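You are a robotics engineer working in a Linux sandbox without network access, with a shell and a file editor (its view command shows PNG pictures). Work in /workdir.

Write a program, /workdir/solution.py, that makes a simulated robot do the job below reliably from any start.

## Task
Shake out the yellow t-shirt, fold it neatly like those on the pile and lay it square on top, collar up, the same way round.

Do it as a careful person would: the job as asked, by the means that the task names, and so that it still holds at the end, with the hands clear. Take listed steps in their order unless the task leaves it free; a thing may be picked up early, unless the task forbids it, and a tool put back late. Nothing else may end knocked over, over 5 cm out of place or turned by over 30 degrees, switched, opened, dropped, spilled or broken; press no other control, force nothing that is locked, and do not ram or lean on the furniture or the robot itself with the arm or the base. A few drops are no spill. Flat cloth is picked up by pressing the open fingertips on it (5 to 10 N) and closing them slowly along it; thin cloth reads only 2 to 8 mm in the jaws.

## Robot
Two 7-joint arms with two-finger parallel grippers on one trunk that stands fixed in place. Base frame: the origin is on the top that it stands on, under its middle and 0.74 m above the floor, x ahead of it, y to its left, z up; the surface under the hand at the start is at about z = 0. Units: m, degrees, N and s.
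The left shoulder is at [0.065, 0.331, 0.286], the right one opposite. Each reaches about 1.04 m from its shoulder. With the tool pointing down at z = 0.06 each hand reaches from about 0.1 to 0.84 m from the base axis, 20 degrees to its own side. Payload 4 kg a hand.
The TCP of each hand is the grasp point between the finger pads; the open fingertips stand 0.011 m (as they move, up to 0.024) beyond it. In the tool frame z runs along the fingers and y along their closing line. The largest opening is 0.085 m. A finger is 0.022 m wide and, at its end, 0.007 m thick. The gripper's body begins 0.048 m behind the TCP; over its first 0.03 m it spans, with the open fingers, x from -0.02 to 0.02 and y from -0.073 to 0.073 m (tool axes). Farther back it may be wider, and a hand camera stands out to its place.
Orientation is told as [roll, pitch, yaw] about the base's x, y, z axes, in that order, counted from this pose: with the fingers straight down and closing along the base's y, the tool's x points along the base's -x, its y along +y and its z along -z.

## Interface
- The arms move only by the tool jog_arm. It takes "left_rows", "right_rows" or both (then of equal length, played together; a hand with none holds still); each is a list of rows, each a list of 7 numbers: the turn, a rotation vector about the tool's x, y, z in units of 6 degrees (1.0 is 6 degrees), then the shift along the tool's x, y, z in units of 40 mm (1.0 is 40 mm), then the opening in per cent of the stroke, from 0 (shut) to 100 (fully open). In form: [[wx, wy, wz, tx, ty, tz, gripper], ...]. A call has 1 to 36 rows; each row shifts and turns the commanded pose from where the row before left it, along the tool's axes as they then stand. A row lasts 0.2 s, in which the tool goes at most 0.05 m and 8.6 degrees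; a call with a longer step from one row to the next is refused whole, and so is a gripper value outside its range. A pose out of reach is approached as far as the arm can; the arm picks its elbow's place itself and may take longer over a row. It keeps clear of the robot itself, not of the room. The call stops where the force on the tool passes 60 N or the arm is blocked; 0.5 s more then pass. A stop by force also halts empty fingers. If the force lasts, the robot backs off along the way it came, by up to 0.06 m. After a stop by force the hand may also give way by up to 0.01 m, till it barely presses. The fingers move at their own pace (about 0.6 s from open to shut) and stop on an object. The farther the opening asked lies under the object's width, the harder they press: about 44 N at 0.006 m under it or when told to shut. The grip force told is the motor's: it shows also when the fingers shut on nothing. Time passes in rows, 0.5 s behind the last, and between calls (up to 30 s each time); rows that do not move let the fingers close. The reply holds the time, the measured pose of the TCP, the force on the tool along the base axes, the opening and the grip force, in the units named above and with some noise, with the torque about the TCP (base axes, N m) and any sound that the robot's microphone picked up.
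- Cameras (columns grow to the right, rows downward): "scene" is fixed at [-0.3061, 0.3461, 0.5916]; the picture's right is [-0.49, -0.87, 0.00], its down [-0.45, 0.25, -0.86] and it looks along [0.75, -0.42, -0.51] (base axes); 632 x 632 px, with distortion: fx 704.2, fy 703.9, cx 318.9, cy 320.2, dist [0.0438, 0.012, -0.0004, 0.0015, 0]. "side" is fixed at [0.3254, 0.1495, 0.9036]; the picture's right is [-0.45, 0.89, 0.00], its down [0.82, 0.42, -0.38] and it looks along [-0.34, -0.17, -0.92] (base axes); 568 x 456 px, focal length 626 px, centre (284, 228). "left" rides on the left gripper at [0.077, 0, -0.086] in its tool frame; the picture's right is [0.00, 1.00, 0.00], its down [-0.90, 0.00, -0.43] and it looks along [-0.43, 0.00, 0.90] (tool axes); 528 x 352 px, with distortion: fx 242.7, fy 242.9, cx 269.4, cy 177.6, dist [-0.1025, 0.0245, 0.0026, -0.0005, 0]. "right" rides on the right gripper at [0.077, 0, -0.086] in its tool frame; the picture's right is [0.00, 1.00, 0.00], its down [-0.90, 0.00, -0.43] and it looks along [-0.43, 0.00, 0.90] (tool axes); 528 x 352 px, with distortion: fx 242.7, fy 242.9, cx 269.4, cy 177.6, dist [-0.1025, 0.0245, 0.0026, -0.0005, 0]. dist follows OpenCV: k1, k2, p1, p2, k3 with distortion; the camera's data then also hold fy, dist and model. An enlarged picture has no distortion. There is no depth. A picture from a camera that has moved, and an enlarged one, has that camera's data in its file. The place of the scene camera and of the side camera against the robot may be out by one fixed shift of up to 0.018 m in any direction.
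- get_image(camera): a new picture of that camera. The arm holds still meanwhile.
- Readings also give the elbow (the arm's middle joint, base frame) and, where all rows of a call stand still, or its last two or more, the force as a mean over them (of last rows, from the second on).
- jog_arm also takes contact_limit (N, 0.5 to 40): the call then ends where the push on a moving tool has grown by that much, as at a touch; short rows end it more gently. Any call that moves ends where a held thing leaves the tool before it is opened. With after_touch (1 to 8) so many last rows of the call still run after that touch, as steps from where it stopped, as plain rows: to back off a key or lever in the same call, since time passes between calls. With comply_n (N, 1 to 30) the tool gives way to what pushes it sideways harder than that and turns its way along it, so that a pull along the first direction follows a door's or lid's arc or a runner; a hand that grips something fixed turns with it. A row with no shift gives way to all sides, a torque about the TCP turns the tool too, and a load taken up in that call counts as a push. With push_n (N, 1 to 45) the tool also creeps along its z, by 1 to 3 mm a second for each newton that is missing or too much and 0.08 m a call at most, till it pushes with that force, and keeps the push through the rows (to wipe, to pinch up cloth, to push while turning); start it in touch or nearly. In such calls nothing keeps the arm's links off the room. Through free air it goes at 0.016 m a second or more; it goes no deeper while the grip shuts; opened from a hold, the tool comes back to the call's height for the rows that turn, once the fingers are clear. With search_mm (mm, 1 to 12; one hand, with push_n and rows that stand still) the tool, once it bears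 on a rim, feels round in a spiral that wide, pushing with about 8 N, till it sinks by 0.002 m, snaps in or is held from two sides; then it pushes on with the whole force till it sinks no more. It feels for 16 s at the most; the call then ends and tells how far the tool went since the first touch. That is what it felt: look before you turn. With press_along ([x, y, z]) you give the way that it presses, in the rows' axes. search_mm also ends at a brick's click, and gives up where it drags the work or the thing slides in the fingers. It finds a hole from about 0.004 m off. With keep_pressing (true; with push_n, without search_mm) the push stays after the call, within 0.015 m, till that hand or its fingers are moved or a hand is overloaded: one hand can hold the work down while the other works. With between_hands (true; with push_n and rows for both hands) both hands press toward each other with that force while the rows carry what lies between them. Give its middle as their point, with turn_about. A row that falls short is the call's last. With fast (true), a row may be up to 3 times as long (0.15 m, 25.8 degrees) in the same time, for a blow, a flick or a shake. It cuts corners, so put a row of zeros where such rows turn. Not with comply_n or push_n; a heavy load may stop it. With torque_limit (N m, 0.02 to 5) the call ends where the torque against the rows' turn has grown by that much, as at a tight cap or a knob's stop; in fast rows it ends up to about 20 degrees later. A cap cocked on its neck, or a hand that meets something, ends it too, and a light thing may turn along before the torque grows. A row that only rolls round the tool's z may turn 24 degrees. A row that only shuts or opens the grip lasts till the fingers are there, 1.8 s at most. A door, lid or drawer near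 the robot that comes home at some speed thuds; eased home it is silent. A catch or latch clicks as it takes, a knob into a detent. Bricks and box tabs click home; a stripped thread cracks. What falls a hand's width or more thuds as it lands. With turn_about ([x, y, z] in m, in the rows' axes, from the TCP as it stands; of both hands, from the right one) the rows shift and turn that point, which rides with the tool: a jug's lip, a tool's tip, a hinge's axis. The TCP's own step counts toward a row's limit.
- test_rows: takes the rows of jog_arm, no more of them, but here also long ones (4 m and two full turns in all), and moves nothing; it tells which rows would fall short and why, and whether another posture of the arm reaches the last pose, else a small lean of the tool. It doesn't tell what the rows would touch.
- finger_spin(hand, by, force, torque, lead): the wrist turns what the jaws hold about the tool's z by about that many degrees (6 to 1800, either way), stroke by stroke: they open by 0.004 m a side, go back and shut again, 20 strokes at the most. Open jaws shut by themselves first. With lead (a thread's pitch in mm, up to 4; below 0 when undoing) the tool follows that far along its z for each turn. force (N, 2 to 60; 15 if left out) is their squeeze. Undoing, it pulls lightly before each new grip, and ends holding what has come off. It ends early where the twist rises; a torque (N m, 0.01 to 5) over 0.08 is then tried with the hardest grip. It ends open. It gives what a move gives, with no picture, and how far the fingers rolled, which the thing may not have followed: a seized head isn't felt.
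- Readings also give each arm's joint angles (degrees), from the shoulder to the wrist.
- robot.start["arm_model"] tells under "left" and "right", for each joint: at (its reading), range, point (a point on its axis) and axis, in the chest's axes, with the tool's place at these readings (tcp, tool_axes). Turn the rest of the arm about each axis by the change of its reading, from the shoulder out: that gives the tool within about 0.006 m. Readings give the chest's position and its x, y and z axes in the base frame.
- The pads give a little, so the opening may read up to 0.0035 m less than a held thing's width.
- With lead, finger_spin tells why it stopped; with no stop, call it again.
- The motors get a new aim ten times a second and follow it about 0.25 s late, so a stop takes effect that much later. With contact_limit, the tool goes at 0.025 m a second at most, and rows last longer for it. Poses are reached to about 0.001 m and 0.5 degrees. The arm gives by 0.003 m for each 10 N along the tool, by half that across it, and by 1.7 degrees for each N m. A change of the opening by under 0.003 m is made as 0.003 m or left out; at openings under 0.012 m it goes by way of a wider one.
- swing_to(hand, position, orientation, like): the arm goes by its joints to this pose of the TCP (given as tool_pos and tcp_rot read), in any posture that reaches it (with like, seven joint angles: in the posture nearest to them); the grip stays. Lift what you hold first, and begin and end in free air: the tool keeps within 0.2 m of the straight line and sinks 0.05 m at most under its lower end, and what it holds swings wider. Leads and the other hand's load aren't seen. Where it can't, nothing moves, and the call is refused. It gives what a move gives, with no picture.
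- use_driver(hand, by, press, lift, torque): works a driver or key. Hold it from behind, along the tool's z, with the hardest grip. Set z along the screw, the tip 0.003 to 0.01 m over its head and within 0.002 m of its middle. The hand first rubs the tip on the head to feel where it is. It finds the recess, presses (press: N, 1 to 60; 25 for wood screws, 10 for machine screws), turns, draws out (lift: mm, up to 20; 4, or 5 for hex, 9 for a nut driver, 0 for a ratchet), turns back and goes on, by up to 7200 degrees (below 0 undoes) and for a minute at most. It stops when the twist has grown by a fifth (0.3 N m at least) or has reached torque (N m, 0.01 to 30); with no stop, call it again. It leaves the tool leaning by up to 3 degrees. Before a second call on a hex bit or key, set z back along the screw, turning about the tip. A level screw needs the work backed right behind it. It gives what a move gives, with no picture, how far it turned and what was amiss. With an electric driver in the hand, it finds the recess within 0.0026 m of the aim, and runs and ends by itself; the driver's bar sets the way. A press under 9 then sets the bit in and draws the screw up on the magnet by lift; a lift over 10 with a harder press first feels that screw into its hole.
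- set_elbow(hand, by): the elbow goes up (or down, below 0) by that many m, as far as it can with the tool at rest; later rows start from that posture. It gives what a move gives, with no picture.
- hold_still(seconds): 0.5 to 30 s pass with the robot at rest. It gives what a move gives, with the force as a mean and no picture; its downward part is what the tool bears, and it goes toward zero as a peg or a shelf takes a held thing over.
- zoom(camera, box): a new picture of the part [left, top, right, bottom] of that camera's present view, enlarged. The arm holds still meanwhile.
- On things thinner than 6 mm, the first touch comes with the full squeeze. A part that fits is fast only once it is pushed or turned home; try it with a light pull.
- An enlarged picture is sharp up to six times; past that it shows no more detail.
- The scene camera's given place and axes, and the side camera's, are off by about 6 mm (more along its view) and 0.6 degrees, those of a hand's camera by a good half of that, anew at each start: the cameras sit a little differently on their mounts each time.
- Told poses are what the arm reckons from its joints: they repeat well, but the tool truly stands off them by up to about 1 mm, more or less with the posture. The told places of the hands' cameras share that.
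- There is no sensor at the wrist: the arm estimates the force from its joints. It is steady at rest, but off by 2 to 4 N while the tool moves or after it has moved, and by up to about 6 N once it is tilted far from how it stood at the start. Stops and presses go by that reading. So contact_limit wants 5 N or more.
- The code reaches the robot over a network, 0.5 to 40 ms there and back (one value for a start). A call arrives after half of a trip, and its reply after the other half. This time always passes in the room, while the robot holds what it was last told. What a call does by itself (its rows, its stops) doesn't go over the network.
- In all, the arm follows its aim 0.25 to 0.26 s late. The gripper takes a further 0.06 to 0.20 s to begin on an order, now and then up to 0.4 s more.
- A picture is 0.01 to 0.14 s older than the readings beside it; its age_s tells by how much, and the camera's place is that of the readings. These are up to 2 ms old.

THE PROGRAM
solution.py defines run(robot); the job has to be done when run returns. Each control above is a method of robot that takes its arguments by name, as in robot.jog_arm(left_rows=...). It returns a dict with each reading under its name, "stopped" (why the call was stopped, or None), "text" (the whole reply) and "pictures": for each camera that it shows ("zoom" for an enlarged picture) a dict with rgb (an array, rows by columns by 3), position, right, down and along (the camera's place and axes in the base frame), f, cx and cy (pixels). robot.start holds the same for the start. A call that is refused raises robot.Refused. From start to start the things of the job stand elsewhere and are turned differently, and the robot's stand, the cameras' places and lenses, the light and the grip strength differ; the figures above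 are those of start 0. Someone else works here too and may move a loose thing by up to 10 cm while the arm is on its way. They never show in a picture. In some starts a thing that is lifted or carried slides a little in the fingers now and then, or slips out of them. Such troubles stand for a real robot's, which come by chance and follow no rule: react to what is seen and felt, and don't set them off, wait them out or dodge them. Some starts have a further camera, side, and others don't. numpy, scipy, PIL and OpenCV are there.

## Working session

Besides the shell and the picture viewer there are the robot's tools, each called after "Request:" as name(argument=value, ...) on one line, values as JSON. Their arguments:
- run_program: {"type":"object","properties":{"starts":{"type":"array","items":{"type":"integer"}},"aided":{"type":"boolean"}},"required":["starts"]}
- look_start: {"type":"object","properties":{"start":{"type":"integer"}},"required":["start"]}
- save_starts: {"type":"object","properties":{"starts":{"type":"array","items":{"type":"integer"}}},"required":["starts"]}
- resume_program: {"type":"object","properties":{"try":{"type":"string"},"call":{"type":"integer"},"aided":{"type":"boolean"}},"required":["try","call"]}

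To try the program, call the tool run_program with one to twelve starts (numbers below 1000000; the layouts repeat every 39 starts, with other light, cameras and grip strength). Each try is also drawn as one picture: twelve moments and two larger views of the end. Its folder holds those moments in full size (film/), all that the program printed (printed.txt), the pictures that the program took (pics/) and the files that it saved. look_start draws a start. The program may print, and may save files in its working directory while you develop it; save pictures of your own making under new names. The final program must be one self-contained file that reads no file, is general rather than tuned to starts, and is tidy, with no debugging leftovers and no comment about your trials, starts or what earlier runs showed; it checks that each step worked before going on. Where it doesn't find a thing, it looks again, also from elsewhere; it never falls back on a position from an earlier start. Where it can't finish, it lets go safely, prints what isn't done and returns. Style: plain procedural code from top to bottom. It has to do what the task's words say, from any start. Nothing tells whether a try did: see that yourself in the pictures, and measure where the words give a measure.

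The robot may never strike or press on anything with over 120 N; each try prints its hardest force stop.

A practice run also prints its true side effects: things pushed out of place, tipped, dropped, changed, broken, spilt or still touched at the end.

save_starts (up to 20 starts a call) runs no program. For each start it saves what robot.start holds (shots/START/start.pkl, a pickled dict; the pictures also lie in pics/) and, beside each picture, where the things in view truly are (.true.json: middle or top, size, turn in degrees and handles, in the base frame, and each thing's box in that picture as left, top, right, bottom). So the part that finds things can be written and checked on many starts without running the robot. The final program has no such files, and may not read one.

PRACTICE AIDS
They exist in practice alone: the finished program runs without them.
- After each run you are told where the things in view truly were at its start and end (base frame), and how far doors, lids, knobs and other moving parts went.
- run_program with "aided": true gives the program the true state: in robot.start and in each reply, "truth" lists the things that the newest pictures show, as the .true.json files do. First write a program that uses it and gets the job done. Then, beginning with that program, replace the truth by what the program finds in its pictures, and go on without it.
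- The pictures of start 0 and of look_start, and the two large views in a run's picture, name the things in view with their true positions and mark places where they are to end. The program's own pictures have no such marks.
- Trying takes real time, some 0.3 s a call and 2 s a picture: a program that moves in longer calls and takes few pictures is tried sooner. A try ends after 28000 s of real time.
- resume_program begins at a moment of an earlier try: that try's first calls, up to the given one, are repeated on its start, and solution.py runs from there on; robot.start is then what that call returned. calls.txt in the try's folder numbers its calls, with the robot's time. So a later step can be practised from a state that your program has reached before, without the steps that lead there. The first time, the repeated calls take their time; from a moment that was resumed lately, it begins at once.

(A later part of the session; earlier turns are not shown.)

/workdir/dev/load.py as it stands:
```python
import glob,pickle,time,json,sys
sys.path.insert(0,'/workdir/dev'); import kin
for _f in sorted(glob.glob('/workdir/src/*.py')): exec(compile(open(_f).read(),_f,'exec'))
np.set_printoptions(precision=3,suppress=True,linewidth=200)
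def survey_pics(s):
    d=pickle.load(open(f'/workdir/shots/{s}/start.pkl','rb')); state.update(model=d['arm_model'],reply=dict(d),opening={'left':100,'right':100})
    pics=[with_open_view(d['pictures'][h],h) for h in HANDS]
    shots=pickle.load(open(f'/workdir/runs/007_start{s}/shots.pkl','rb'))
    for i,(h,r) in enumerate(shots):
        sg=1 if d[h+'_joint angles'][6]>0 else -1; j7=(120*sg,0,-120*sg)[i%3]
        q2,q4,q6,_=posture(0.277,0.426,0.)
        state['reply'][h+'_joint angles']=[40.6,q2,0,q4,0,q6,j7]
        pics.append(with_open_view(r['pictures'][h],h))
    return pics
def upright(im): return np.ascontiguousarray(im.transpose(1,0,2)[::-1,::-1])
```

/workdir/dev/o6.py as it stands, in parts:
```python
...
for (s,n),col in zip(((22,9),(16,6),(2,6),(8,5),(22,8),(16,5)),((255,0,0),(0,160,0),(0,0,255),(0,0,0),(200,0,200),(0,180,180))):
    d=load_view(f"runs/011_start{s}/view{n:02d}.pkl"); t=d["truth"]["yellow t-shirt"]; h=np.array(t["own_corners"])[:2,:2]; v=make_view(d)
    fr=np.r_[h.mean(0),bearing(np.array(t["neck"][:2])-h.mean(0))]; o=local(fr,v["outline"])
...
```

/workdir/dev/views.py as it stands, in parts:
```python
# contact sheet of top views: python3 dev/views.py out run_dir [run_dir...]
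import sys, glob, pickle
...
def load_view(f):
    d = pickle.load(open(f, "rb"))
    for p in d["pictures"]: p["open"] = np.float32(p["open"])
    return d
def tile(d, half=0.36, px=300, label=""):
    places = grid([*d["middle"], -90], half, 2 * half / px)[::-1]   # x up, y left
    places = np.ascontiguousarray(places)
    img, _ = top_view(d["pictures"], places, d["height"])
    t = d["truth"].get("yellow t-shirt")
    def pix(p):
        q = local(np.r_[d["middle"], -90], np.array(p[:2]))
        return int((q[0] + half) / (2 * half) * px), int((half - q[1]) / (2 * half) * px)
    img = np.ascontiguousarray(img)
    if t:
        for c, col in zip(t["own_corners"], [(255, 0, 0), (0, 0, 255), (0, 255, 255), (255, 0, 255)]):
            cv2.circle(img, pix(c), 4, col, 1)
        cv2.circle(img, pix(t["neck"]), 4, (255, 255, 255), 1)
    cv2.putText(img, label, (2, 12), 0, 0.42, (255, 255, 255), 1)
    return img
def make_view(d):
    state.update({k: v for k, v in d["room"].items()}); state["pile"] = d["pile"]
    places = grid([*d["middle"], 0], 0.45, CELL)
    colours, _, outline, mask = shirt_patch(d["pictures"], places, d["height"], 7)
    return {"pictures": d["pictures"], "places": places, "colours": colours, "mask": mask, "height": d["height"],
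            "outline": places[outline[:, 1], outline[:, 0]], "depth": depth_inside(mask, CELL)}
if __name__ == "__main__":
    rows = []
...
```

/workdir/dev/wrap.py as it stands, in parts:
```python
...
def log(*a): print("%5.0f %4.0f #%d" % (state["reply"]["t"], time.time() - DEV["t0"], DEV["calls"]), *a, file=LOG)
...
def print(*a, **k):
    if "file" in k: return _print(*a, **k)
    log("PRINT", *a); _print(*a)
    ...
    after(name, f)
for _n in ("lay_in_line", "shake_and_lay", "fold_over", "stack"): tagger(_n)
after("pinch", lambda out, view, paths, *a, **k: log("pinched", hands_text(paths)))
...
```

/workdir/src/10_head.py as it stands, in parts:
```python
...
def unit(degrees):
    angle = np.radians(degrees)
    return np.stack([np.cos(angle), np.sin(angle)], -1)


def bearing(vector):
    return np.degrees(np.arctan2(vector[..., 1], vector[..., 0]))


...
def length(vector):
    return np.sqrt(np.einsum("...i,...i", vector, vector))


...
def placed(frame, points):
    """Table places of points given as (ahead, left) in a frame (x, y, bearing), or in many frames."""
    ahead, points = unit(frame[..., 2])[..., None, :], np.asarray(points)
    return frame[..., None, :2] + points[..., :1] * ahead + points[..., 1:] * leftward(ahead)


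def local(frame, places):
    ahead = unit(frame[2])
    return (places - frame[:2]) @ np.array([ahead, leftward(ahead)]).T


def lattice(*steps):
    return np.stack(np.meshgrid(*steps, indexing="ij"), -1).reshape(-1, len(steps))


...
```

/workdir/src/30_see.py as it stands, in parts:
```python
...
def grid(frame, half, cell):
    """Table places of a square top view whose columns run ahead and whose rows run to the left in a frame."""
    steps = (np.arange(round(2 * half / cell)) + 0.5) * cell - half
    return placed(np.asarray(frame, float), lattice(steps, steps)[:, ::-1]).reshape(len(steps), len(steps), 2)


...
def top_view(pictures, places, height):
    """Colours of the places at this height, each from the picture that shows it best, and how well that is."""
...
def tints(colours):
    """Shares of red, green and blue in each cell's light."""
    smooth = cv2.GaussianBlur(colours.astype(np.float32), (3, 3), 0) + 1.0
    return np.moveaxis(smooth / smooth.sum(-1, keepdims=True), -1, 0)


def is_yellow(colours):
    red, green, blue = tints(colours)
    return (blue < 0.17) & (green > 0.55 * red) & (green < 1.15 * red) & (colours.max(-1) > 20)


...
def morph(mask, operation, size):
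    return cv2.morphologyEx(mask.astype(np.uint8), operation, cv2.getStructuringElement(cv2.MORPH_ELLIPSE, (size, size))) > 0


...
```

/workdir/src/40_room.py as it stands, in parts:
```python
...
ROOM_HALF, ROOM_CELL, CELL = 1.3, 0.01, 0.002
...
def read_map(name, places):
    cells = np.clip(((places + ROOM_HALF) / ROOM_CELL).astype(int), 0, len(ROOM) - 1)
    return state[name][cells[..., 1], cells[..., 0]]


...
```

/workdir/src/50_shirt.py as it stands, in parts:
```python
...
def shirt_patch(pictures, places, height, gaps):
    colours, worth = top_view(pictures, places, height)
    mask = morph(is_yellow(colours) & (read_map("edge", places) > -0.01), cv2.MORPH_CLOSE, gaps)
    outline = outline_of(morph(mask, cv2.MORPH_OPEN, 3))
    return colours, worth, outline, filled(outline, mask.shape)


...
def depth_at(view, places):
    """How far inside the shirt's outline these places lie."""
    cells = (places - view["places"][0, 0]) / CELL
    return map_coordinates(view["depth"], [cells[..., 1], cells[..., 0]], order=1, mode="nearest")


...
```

View /workdir/v/a.png

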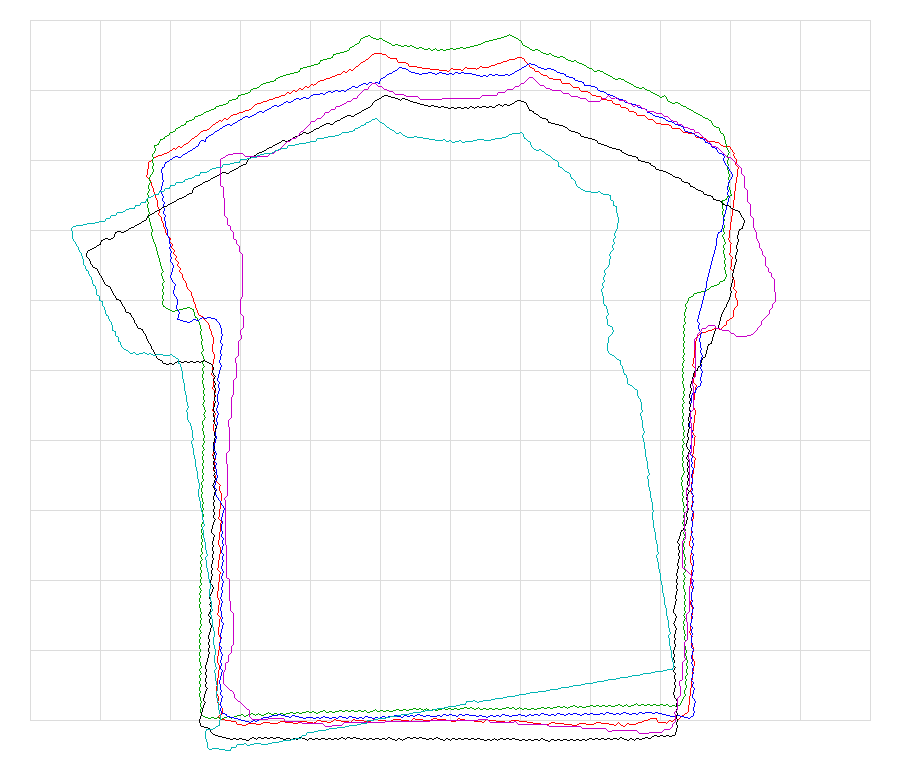

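```bash
cd /workdir && cat > dev/o7.py <<'EOF'
exec(open("dev/views.py").read().split("if __name__")[0])
def creases(colours, cloth):
    light, cloth = np.log(colours.sum(-1) + 9.0), morph(cloth, cv2.MORPH_ERODE, 5) * 1.0
    near, far = (cv2.GaussianBlur(light * cloth, (0, 0), blur) / (cv2.GaussianBlur(cloth, (0, 0), blur) + 1e-6) for blur in (1, 4))
    return (far - near) * cloth
def edges(view):
    outline, dark, out = view["outline"], creases(view["colours"], is_yellow(view["colours"]) & view["mask"]), []
    for ends in sorted({tuple((outline @ unit(np.array([turn - 45, turn + 45])).T).argmax(0)) for turn in range(0, 360, 10)}):
        corners = outline[list(ends)]
        frame, width = np.r_[corners.mean(0), bearing(corners[1] - corners[0]) + 90], length(corners[1] - corners[0])
        if not 0.24 < width < 0.41: continue
        dev = np.abs(depth_at(view, np.linspace(*corners, 20))).max()
        if dev > 0.035: continue
        inside = local(frame, view["places"]); band = (np.abs(inside[..., 1]) < 0.4 * width) & (inside[..., 0] < 0.06)
        depths = np.arange(0.008, 0.034, 0.002)
        profile = np.array([np.median(dark[band & (np.abs(view["depth"] - d) < 0.0015)]) for d in depths])
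        ridge = profile[3:-3] - np.maximum(profile[:-6], profile[6:])
        fill = [view["mask"][length(view["places"] - c) < 0.05].mean() for c in corners]
        out.append((ridge.max(), depths[3 + ridge.argmax()], width, dev, fill, corners, profile))
    return out
for f in sorted(glob.glob("runs/011_start*/view*.pkl")):
    d = load_view(f)
    if d["tag"] not in ("shake_and_lay", "lay_in_line") or f[-6:-4] == "02": continue
    v = make_view(d); h = np.array(d["truth"]["yellow t-shirt"]["own_corners"])[:2, :2]
    E = sorted(edges(v), key=lambda e: -e[0]); txt = []; shown=[]
    for e in E:
        if any(length(e[5]-c).max()<0.03 for c in shown): continue
        shown.append(e[5])
        err = min(length(e[5] - h).max(), length(e[5] - h[::-1]).max())
        txt.append("%s r%.3f d%.0f w%.3f dv%.0f f%.2f,%.2f e%.0f" % ("**" if err < 0.06 else "  ", e[0], e[1] * 1000, e[2], e[3] * 1000, *e[4], err * 1000))
    if txt: print(f.split("start")[1][:-4].ljust(10), " | ".join(txt[:3]))
EOF
python3 dev/o7.py
```

```text
10/view03     r0.051 d14 w0.289 dv28 f0.49,0.36 e288 |    r0.016 d14 w0.241 dv25 f0.47,0.39 e244 |    r0.000 d24 w0.312 dv14 f0.41,0.27 e373
10/view04     r0.011 d26 w0.311 dv22 f0.28,0.43 e284 |    r0.010 d24 w0.374 dv17 f0.27,0.31 e282
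10/view05     r0.028 d16 w0.241 dv12 f0.37,0.30 e413 |    r0.007 d14 w0.311 dv32 f0.37,0.39 e318 |    r0.004 d26 w0.371 dv33 f0.37,0.24 e370
10/view06     r0.026 d14 w0.309 dv24 f0.18,0.41 e439 |    r0.013 d16 w0.334 dv30 f0.38,0.28 e340
10/view07  ** r0.059 d14 w0.270 dv9 f0.30,0.41 e27 | ** r0.049 d14 w0.293 dv26 f0.29,0.40 e50 |    r0.022 d16 w0.300 dv30 f0.23,0.37 e428
10/view08     r0.019 d14 w0.403 dv22 f0.28,0.45 e331 |    r0.016 d14 w0.404 dv27 f0.36,0.33 e361 |    r0.001 d22 w0.311 dv32 f0.32,0.34 e365
10/view09     r0.010 d22 w0.301 dv21 f0.31,0.48 e326 |    r0.009 d24 w0.347 dv20 f0.20,0.36 e219 |    r0.005 d26 w0.363 dv26 f0.31,0.48 e326
10/view10     r0.010 d14 w0.389 dv28 f0.35,0.28 e390
10/view11  ** r0.033 d14 w0.248 dv14 f0.28,0.26 e17 |    r0.021 d18 w0.352 dv30 f0.34,0.20 e350 |    r0.018 d18 w0.300 dv15 f0.36,0.36 e273
10/view12     r0.003 d16 w0.406 dv9 f0.48,0.22 e251 |    r-0.003 d26 w0.407 dv17 f0.45,0.31 e334
11/view03     r0.001 d18 w0.241 dv24 f0.39,0.17 e173
11/view04  ** r0.061 d16 w0.326 dv7 f0.20,0.30 e9
11/view05  ** r0.044 d24 w0.320 dv14 f0.32,0.30 e21 |    r0.013 d14 w0.286 dv20 f0.30,0.39 e467 |    r0.009 d14 w0.376 dv25 f0.25,0.31 e374
13/view03     r0.148 d16 w0.247 dv28 f0.43,0.32 e263 |    r0.008 d16 w0.323 dv29 f0.29,0.49 e440 |    r0.000 d26 w0.321 dv32 f0.28,0.47 e327
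13/view04     r0.007 d16 w0.409 dv16 f0.25,0.46 e403
13/view05  ** r0.047 d22 w0.284 dv19 f0.38,0.39 e35 |    r0.018 d14 w0.300 dv21 f0.23,0.36 e443 |    r0.005 d24 w0.246 dv34 f0.36,0.25 e443
13/view06     r0.024 d16 w0.381 dv33 f0.27,0.38 e387 |    r0.022 d16 w0.351 dv23 f0.46,0.38 e319 |    r0.019 d16 w0.410 dv34 f0.29,0.37 e382
13/view07     r0.002 d18 w0.374 dv22 f0.48,0.27 e311 |    r0.000 d18 w0.339 dv23 f0.33,0.47 e363
13/view08     r0.012 d26 w0.393 dv30 f0.46,0.31 e362 |    r0.007 d18 w0.358 dv25 f0.48,0.23 e418
13/view09     r0.013 d18 w0.353 dv25 f0.48,0.23 e418 |    r0.009 d26 w0.385 dv26 f0.46,0.31 e352 |    r0.009 d18 w0.406 dv30 f0.46,0.23 e418
13/view10     r0.009 d16 w0.408 dv31 f0.46,0.23 e420 |    r0.005 d26 w0.401 dv29 f0.44,0.32 e371
13/view11     r0.008 d26 w0.401 dv28 f0.45,0.31 e371
13/view12     r0.015 d26 w0.406 dv29 f0.44,0.31 e375 |    r0.014 d18 w0.405 dv33 f0.46,0.23 e423
16/view03     r0.015 d24 w0.397 dv19 f0.21,0.42 e343 |    r-0.006 d26 w0.332 dv23 f0.35,0.49 e195
16/view04     r0.024 d16 w0.315 dv25 f0.22,0.37 e489 |    r0.020 d16 w0.251 dv14 f0.37,0.30 e372
16/view05  ** r0.052 d16 w0.325 dv3 f0.28,0.27 e11 |    r0.019 d16 w0.341 dv14 f0.27,0.35 e348 |    r0.011 d26 w0.393 dv33 f0.25,0.43 e395
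16/view06     r0.026 d16 w0.409 dv17 f0.29,0.38 e413 |    r0.020 d14 w0.269 dv29 f0.40,0.39 e508 |    r0.006 d26 w0.408 dv22 f0.37,0.27 e418
17/view03     r0.006 d18 w0.334 dv27 f0.46,0.39 e325 |    r-0.000 d26 w0.311 dv23 f0.46,0.35 e345 |    r-0.014 d24 w0.335 dv16 f0.36,0.23 e335
17/view04  ** r0.004 d26 w0.245 dv19 f0.27,0.31 e42 |    r0.000 d20 w0.322 dv28 f0.46,0.42 e207
17/view05  ** r0.030 d14 w0.252 dv5 f0.29,0.30 e48 |    r0.011 d14 w0.299 dv28 f0.34,0.48 e294
17/view06     r0.010 d14 w0.243 dv23 f0.19,0.33 e72 | ** r0.005 d14 w0.281 dv30 f0.32,0.28 e58 |    r-0.006 d18 w0.372 dv35 f0.31,0.48 e376
17/view07     r0.060 d20 w0.261 dv30 f0.40,0.24 e86 |    r0.024 d14 w0.333 dv29 f0.31,0.40 e365 |    r0.022 d14 w0.366 dv32 f0.27,0.28 e365
17/view08     r0.050 d14 w0.246 dv19 f0.39,0.29 e376 |    r0.035 d14 w0.338 dv26 f0.32,0.45 e209 |    r0.027 d14 w0.367 dv29 f0.28,0.31 e215
17/view09     r0.038 d16 w0.301 dv31 f0.32,0.37 e374 |    r0.014 d16 w0.368 dv21 f0.29,0.35 e382 |    r0.009 d14 w0.332 dv34 f0.40,0.38 e294
17/view10     r0.035 d20 w0.347 dv12 f0.34,0.37 e293 |    r0.021 d14 w0.332 dv33 f0.36,0.28 e353 | ** r0.000 d14 w0.274 dv28 f0.30,0.34 e51
17/view11     r0.023 d16 w0.247 dv12 f0.38,0.30 e398 |    r0.009 d14 w0.365 dv18 f0.40,0.37 e309 | ** r-0.018 d18 w0.308 dv24 f0.33,0.40 e60
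2/view03      r0.004 d26 w0.401 dv32 f0.30,0.25 e319 |    r0.004 d26 w0.360 dv17 f0.47,0.25 e319 |    r0.002 d26 w0.269 dv30 f0.25,0.49 e319
2/view04   ** r0.059 d14 w0.334 dv9 f0.28,0.21 e19 |    r0.006 d16 w0.243 dv13 f0.36,0.30 e330 |    r0.005 d14 w0.376 dv31 f0.46,0.28 e380
2/view05   ** r0.068 d16 w0.328 dv7 f0.28,0.31 e9 |    r0.010 d14 w0.355 dv21 f0.30,0.26 e348 |    r0.007 d14 w0.376 dv13 f0.30,0.39 e368
2/view06      r0.010 d22 w0.397 dv21 f0.35,0.32 e395 |    r0.008 d16 w0.250 dv33 f0.37,0.42 e482 |    r0.007 d14 w0.274 dv24 f0.42,0.36 e483
22/view03     r0.005 d24 w0.263 dv27 f0.45,0.28 e161 |    r0.003 d24 w0.252 dv10 f0.20,0.45 e389 |    r0.002 d20 w0.290 dv31 f0.48,0.28 e187
22/view04     r0.003 d22 w0.364 dv33 f0.38,0.40 e296
22/view05     r0.013 d14 w0.314 dv15 f0.43,0.18 e355 |    r0.007 d24 w0.387 dv15 f0.46,0.31 e256 |    r0.004 d24 w0.370 dv32 f0.38,0.36 e235
22/view06     r0.006 d14 w0.365 dv30 f0.22,0.33 e91 | ** r0.000 d18 w0.286 dv9 f0.23,0.31 e8 |    r-0.000 d14 w0.304 dv15 f0.33,0.31 e364
22/view07  ** r0.022 d18 w0.282 dv14 f0.36,0.30 e27 |    r0.015 d18 w0.389 dv12 f0.29,0.34 e396 |    r0.005 d26 w0.311 dv29 f0.34,0.33 e313
22/view08  ** r0.057 d14 w0.321 dv24 f0.35,0.31 e19 | ** r0.056 d14 w0.300 dv6 f0.36,0.31 e11 |    r0.017 d16 w0.404 dv32 f0.31,0.40 e407
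22/view09  ** r0.060 d20 w0.320 dv7 f0.29,0.36 e12 |    r0.023 d14 w0.278 dv29 f0.39,0.31 e486 |    r0.019 d14 w0.272 dv25 f0.36,0.38 e490
24/view03     r0.011 d16 w0.360 dv28 f0.42,0.30 e340
24/view04  ** r0.043 d14 w0.270 dv20 f0.16,0.32 e16 |    r0.032 d14 w0.367 dv20 f0.16,0.30 e109 |    r0.025 d14 w0.386 dv20 f0.16,0.43 e132
24/view05     r0.055 d18 w0.397 dv26 f0.36,0.30 e384 | ** r0.021 d14 w0.322 dv12 f0.29,0.26 e19 | ** r0.014 d14 w0.287 dv18 f0.38,0.47 e30
4/view03      r0.030 d22 w0.371 dv20 f0.31,0.20 e320 |    r0.000 d18 w0.398 dv14 f0.27,0.31 e314
4/view04      r0.002 d14 w0.246 dv19 f0.31,0.37 e343 |    r-0.013 d22 w0.296 dv17 f0.37,0.23 e450
4/view05      r0.021 d14 w0.330 dv31 f0.26,0.35 e361 |    r0.014 d22 w0.280 dv35 f0.42,0.33 e294 |    r-0.016 d22 w0.308 dv14 f0.33,0.22 e101
4/view06      r0.017 d14 w0.270 dv33 f0.35,0.48 e371 |    r0.012 d14 w0.302 dv33 f0.33,0.30 e353 |    r0.005 d22 w0.358 dv17 f0.27,0.44 e335
4/view07      r0.019 d14 w0.242 dv8 f0.42,0.28 e344 |    r0.018 d14 w0.333 dv30 f0.37,0.28 e344 |    r0.014 d14 w0.326 dv16 f0.29,0.36 e343
4/view08      r0.021 d16 w0.342 dv9 f0.31,0.39 e350 | ** r-0.015 d24 w0.340 dv5 f0.23,0.31 e52
4/view09   ** r0.038 d22 w0.305 dv19 f0.32,0.35 e19 |    r0.026 d14 w0.277 dv28 f0.34,0.37 e463 |    r0.005 d24 w0.392 dv34 f0.41,0.32 e399
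4/view10      r0.020 d14 w0.302 dv34 f0.39,0.39 e478 | ** r-0.006 d26 w0.279 dv10 f0.27,0.31 e15 |    r-0.007 d24 w0.398 dv34 f0.44,0.27 e402
4/view11      r0.015 d14 w0.280 dv25 f0.37,0.35 e484 |    r0.007 d14 w0.395 dv27 f0.35,0.30 e397 |    r-0.004 d22 w0.375 dv21 f0.34,0.37 e378
4/view12      r0.037 d14 w0.254 dv26 f0.35,0.42 e463 |    r0.009 d26 w0.341 dv23 f0.42,0.29 e349 |    r0.009 d26 w0.392 dv18 f0.43,0.36 e421
5/view03      r0.009 d14 w0.292 dv21 f0.49,0.15 e343 |    r0.007 d14 w0.394 dv21 f0.45,0.16 e343 |    r-0.020 d14 w0.241 dv11 f0.16,0.45 e343
5/view04      r0.007 d14 w0.322 dv33 f0.29,0.44 e348 |    r0.002 d26 w0.295 dv27 f0.40,0.21 e467
5/view05   ** r0.036 d18 w0.318 dv11 f0.26,0.28 e24 |    r0.018 d18 w0.394 dv17 f0.27,0.27 e381 |    r0.006 d22 w0.323 dv28 f0.28,0.42 e336
7/view03      r0.000 d14 w0.370 dv22 f0.33,0.29 e338 |    r0.000 d14 w0.363 dv25 f0.22,0.24 e356 |    r0.000 d14 w0.336 dv26 f0.31,0.34 e309
7/view04      r0.000 d22 w0.407 dv28 f0.32,0.24 e158 |    r0.000 d14 w0.308 dv18 f0.48,0.23 e253 |    r0.000 d18 w0.343 dv34 f0.21,0.43 e249
8/view03      r0.005 d22 w0.293 dv20 f0.40,0.16 e293 |    r0.001 d22 w0.336 dv14 f0.16,0.46 e293
8/view04   ** r0.026 d14 w0.329 dv13 f0.26,0.32 e10
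8/view05   ** r0.045 d20 w0.331 dv6 f0.31,0.28 e13 |    r0.019 d14 w0.272 dv25 f0.33,0.39 e459 |    r0.015 d16 w0.372 dv20 f0.29,0.33 e362
```

```bash
cd /workdir && python3 - <<'EOF'
s=open('dev/o7.py').read()
a=s.index('for f in sorted')
exec(s[:a].replace("np.arange(0.008, 0.034, 0.002)","np.arange(0.004, 0.034, 0.002)"))
ims=[]
for s,n in ((16,6),(2,6),(8,4),(22,7),(22,6),(24,5),(4,8),(4,10),(5,5),(11,4),(22,9),(16,5)):
    d=load_view(f"runs/011_start{s}/view{n:02d}.pkl"); v=make_view(d); h=np.array(d["truth"]["yellow t-shirt"]["own_corners"])[:2,:2]
    E=edges(v); e=min(E,key=lambda e:min(length(e[5]-h).max(),length(e[5]-h[::-1]).max()))
    print(s,n,np.round(e[6]*1000).astype(int),round(e[2],3))
    fr=np.r_[e[5].mean(0),bearing(e[5][1]-e[5][0])]; places=grid(fr,0.22,0.001)[190:300]
    a=top_view(d["pictures"],places,0.004)[0].copy(); a[np.abs(depth_at(v,places))<0.0005]=(255,0,0); ims.append(a)
cv2.imwrite("v/a.png",np.vstack([np.hstack(ims[i:i+3]) for i in range(0,12,3)])[...,::-1])
EOF
```

```text
16 6 [  0  84  72  43  25  21   3 -19 -38 -42 -35 -24  -9  -3   2] 0.342
2 6 [  0 -10  20  52  44  18  -9 -15 -16 -11  -5  -2  -1  -1  -3] 0.335
8 4 [  0   8  31  49  62  57  12  -5 -12 -12  -7  -5  -3  -5  -3] 0.329
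22 7 [  0 -25 -17  -6  -5  -2  10  18   4 -11 -13 -13  -6  -4  -5] 0.282
22 6 [  0   1   3   3  -1  -1  -2   0  -3  -6 -10 -12 -12 -10 -11] 0.286
24 5 [  0 -20 -14  11  19   4 -17 -16 -20 -23 -19 -16 -17 -14  -6] 0.311
4 8 [  0 114  93  64  31   8 -10 -24 -34 -38 -39 -37 -32 -27 -20] 0.332
4 10 [  0  55  64  55  12 -27 -46 -45 -36 -25 -13  -3   5   5   3] 0.279
5 5 [  0  -6  -6  -8  -4   8  25  32  25   3 -10 -14 -16 -15 -10] 0.318
11 4 [  0 -15 -19 -18   1  35  47  41  10 -12 -18 -16 -11  -7  -5] 0.327
22 9 [  0   1 -13 -23 -27 -13  18  46  45  15 -12 -21 -19 -16 -10] 0.328
16 5 [  0 -16 -18  -8   8  29  42  30 -11 -19 -18 -16 -12  -6  -3] 0.337
```

View /workdir/v/a.png

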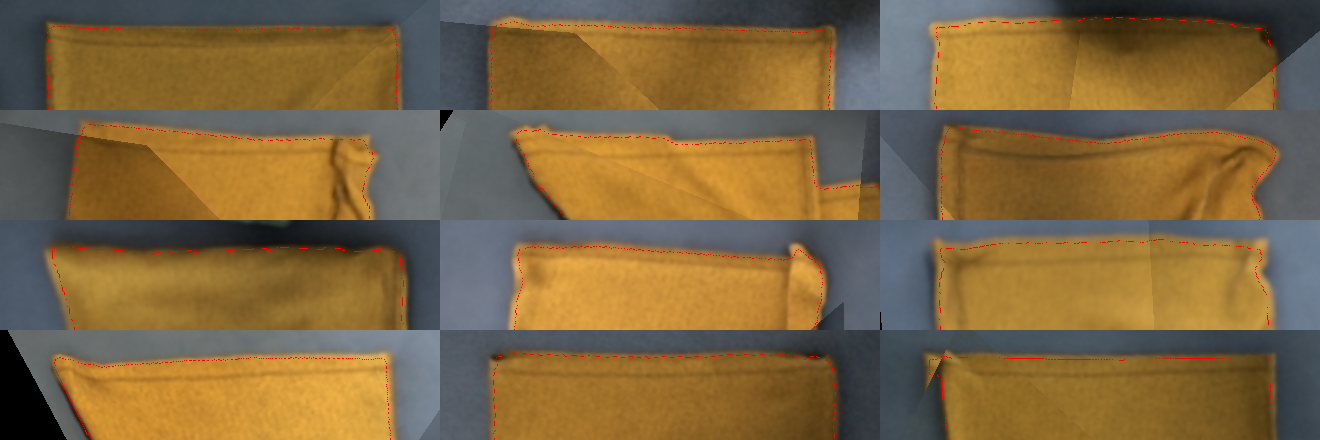

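```bash
cd /workdir && python3 - <<'EOF'
p='src/50_shirt.py'; s=open(p).read()
s=s.replace('''    mask = morph(is_yellow(colours) & (read_map("edge", places) > -0.01), cv2.MORPH_CLOSE, gaps)
''','''    mask = morph(is_yellow(colours), cv2.MORPH_DILATE, 5) & is_yellow(colours, 0.225) & (read_map("edge", places) > -0.01)
    mask = morph(mask, cv2.MORPH_CLOSE, gaps)
''')
open(p,'w').write(s)
p='src/30_see.py'; s=open(p).read()
s=s.replace('''def is_yellow(colours):
    red, green, blue = tints(colours)
    return (blue < 0.17)''','''def is_yellow(colours, bluest=0.17):
    red, green, blue = tints(colours)
    return (blue < bluest)''')
open(p,'w').write(s)
EOF
cat > dev/o7.py <<'EOF'
exec(open("dev/views.py").read().split("if __name__")[0])
def stitch_mark(view, frame, width):
    places = placed(frame, lattice(np.arange(-0.02, 0.06, 0.001), np.linspace(-0.42, 0.42, 160) * width)).reshape(80, 160, 2)
    light = np.log(top_view(view["pictures"], places, view["height"])[0].sum(-1) + 9.0)
    light = cv2.GaussianBlur(light, (0, 0), sigmaX=6, sigmaY=1.2)
    ridge = np.minimum(light[:-12], light[12:]) - light[6:-6]
    return np.median((ridge * (np.abs(depth_at(view, places[6:-6]) - 0.019) < 0.009)).max(0))
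def edges(view):
    outline, out = view["outline"], []
    for ends in sorted({tuple((outline @ unit(np.array([turn - 45, turn + 45])).T).argmax(0)) for turn in range(0, 360, 10)}):
        corners = outline[list(ends)]
        frame, width = np.r_[corners.mean(0), bearing(corners[1] - corners[0]) + 90], length(corners[1] - corners[0])
        if not 0.24 < width < 0.41: continue
        dev = np.abs(depth_at(view, np.linspace(*corners, 20))).max()
        if dev > 0.035: continue
        fill = [view["mask"][length(view["places"] - c) < 0.05].mean() for c in corners]
        deep = depth_at(view, placed(frame, lattice([0.05,0.1,0.15,0.2],[-0.1,0,0.1])))
        out.append((stitch_mark(view, frame, width), np.mean(deep>0), width, dev, fill, corners))
    return out
if __name__=="__main__":
  T,F=[],[]
  for f in sorted(glob.glob("runs/011_start*/view*.pkl")):
    d = load_view(f)
    if d["tag"] not in ("shake_and_lay",): continue
    v = make_view(d); h = np.array(d["truth"]["yellow t-shirt"]["own_corners"])[:2, :2]
    E = sorted(edges(v), key=lambda e: -e[0]); txt = []; shown=[]
    for e in E:
        if any(length(e[5]-c).max()<0.03 for c in shown): continue
        shown.append(e[5])
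        err = min(length(e[5] - h).max(), length(e[5] - h[::-1]).max())
        if err<0.06 or e[0]>0.018: txt.append("%s r%.3f in%.1f w%.3f dv%.0f f%.2f,%.2f e%.0f" % ("**" if err < 0.06 else "  ", e[0], e[1], e[2], e[3] * 1000, *e[4], err * 1000))
    print(f.split("start")[1][:-4].ljust(10), "A%.3f"%(v["mask"].sum()*CELL**2), " | ".join(txt[:4]))
EOF
python3 dev/o7.py
```

```text
10/view05  A0.115    r0.031 in1.0 w0.245 dv11 f0.36,0.31 e416 |    r0.027 in1.0 w0.310 dv28 f0.38,0.39 e321
10/view06  A0.130    r0.030 in0.9 w0.241 dv13 f0.38,0.29 e340 |    r0.027 in1.0 w0.340 dv31 f0.37,0.29 e340 |    r0.022 in0.8 w0.310 dv21 f0.20,0.38 e445
10/view07  A0.142 ** r0.116 in1.0 w0.278 dv14 f0.33,0.41 e30 | ** r0.109 in1.0 w0.296 dv23 f0.30,0.39 e50 |    r0.032 in1.0 w0.378 dv18 f0.39,0.25 e394 |    r0.027 in1.0 w0.400 dv19 f0.41,0.26 e391
10/view10  A0.064 
10/view11  A0.100 ** r0.077 in1.0 w0.267 dv21 f0.22,0.27 e13 |    r0.064 in1.0 w0.370 dv16 f0.29,0.26 e366
11/view04  A0.111 ** r0.105 in0.8 w0.331 dv5 f0.21,0.30 e6
11/view05  A0.157 ** r0.057 in1.0 w0.327 dv10 f0.32,0.30 e30 |    r0.028 in1.0 w0.373 dv26 f0.27,0.32 e378 |    r0.022 in1.0 w0.290 dv21 f0.32,0.40 e467
13/view04  A0.076    r0.027 in0.8 w0.243 dv8 f0.31,0.30 e451
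13/view05  A0.149 ** r0.107 in1.0 w0.288 dv17 f0.38,0.38 e35 |    r0.070 in1.0 w0.393 dv23 f0.31,0.25 e394 |    r0.019 in1.0 w0.307 dv22 f0.25,0.36 e446
16/view04  A0.116    r0.029 in1.0 w0.255 dv14 f0.37,0.30 e376
16/view05  A0.139 ** r0.100 in1.0 w0.341 dv7 f0.23,0.30 e14 |    r0.022 in1.0 w0.347 dv12 f0.30,0.36 e351
16/view06  A0.173 ** r0.046 in1.0 w0.343 dv5 f0.28,0.31 e12 |    r0.033 in1.0 w0.403 dv18 f0.31,0.41 e403 |    r0.022 in1.0 w0.274 dv30 f0.41,0.38 e512
17/view05  A0.063 ** r0.093 in0.8 w0.252 dv6 f0.30,0.30 e52
17/view06  A0.073    r0.115 in0.9 w0.328 dv18 f0.25,0.43 e330 |    r0.105 in0.8 w0.382 dv27 f0.27,0.32 e377 |    r0.036 in0.9 w0.246 dv27 f0.21,0.25 e76 |    r0.034 in0.8 w0.292 dv30 f0.31,0.25 e62
17/view07  A0.074    r0.095 in0.8 w0.268 dv30 f0.40,0.23 e90 |    r0.068 in0.8 w0.338 dv32 f0.29,0.40 e368 |    r0.066 in0.8 w0.371 dv31 f0.28,0.27 e366 |    r0.020 in0.5 w0.253 dv28 f0.48,0.28 e366
17/view08  A0.091    r0.121 in0.8 w0.339 dv26 f0.34,0.45 e212 |    r0.113 in0.8 w0.384 dv24 f0.28,0.26 e218 |    r0.067 in0.9 w0.250 dv16 f0.38,0.28 e385
17/view09  A0.147    r0.043 in1.0 w0.379 dv22 f0.28,0.32 e377 |    r0.036 in1.0 w0.304 dv31 f0.32,0.37 e377
17/view10  A0.131 ** r0.077 in1.0 w0.270 dv27 f0.31,0.35 e59 |    r0.052 in1.0 w0.350 dv14 f0.35,0.37 e294 |    r0.035 in0.9 w0.241 dv15 f0.38,0.30 e383 |    r0.018 in1.0 w0.333 dv33 f0.35,0.30 e357
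17/view11  A0.147    r0.032 in0.9 w0.255 dv14 f0.38,0.30 e400 |    r0.029 in1.0 w0.368 dv13 f0.35,0.38 e317 | ** r0.022 in1.0 w0.328 dv20 f0.33,0.33 e57
2/view04   A0.083 ** r0.106 in0.8 w0.337 dv8 f0.29,0.23 e19 |    r0.061 in0.9 w0.242 dv16 f0.36,0.29 e333 |    r0.040 in0.8 w0.375 dv32 f0.46,0.29 e376
2/view05   A0.092 ** r0.085 in0.8 w0.332 dv8 f0.28,0.33 e11 |    r0.046 in0.9 w0.359 dv19 f0.32,0.30 e353 |    r0.042 in0.8 w0.379 dv16 f0.32,0.42 e373
2/view06   A0.164    r0.123 in1.0 w0.407 dv10 f0.26,0.40 e409 | ** r0.098 in1.0 w0.339 dv7 f0.30,0.26 e12
22/view06  A0.097 ** r0.079 in0.8 w0.296 dv11 f0.24,0.30 e11 |    r0.048 in0.8 w0.373 dv31 f0.23,0.33 e94
22/view07  A0.151 ** r0.085 in1.0 w0.283 dv5 f0.30,0.30 e33 |    r0.034 in1.0 w0.390 dv13 f0.30,0.35 e393 |    r0.025 in1.0 w0.398 dv34 f0.31,0.48 e414
22/view08  A0.157 ** r0.088 in1.0 w0.308 dv9 f0.37,0.32 e11 | ** r0.083 in1.0 w0.325 dv24 f0.36,0.31 e19 |    r0.028 in1.0 w0.407 dv34 f0.31,0.41 e406
22/view09  A0.169 ** r0.097 in1.0 w0.334 dv9 f0.32,0.32 e3 |    r0.024 in1.0 w0.281 dv29 f0.38,0.31 e490 |    r0.023 in1.0 w0.271 dv22 f0.34,0.37 e494
24/view04  A0.083 ** r0.084 in0.7 w0.275 dv18 f0.19,0.33 e18 |    r0.064 in0.8 w0.371 dv20 f0.19,0.30 e109
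24/view05  A0.151 ** r0.144 in1.0 w0.309 dv8 f0.32,0.38 e22 | ** r0.143 in1.0 w0.283 dv18 f0.37,0.47 e38 | ** r0.130 in1.0 w0.327 dv18 f0.31,0.27 e23 |    r0.068 in1.0 w0.407 dv27 f0.34,0.29 e394
4/view04   A0.096 
4/view05   A0.137    r0.029 in1.0 w0.246 dv34 f0.36,0.24 e409 |    r0.022 in1.0 w0.330 dv30 f0.29,0.36 e364
4/view06   A0.121 
4/view07   A0.131    r0.038 in1.0 w0.328 dv15 f0.32,0.39 e341
4/view08   A0.137    r0.052 in1.0 w0.344 dv13 f0.34,0.38 e348 |    r0.044 in0.9 w0.244 dv17 f0.36,0.32 e425 | ** r0.000 in1.0 w0.341 dv7 f0.26,0.34 e48
4/view09   A0.156 ** r0.093 in1.0 w0.310 dv22 f0.33,0.37 e23 |    r0.058 in1.0 w0.394 dv19 f0.37,0.35 e386 |    r0.035 in1.0 w0.283 dv30 f0.35,0.38 e465
4/view10   A0.149    r0.042 in1.0 w0.393 dv33 f0.41,0.29 e396 | ** r0.000 in1.0 w0.295 dv9 f0.29,0.34 e29
4/view11   A0.160    r0.060 in1.0 w0.407 dv22 f0.39,0.29 e408 | ** r0.000 in1.0 w0.294 dv18 f0.39,0.36 e22
4/view12   A0.144    r0.054 in1.0 w0.257 dv27 f0.35,0.43 e468 |    r0.040 in1.0 w0.246 dv33 f0.37,0.39 e435 |    r0.018 in1.0 w0.378 dv34 f0.46,0.30 e386 | ** r0.000 in1.0 w0.319 dv11 f0.30,0.38 e39
5/view04   A0.113 
5/view05   A0.145 ** r0.067 in1.0 w0.283 dv11 f0.31,0.49 e26 | ** r0.063 in1.0 w0.324 dv12 f0.29,0.30 e27 |    r0.056 in1.0 w0.372 dv22 f0.40,0.28 e356 |    r0.047 in1.0 w0.406 dv17 f0.26,0.29 e394
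8/view04   A0.134 ** r0.063 in1.0 w0.335 dv14 f0.28,0.33 e10
8/view05   A0.164 ** r0.096 in1.0 w0.340 dv13 f0.32,0.30 e17 |    r0.026 in1.0 w0.380 dv19 f0.29,0.34 e369 |    r0.019 in1.0 w0.277 dv25 f0.33,0.39 e462
```

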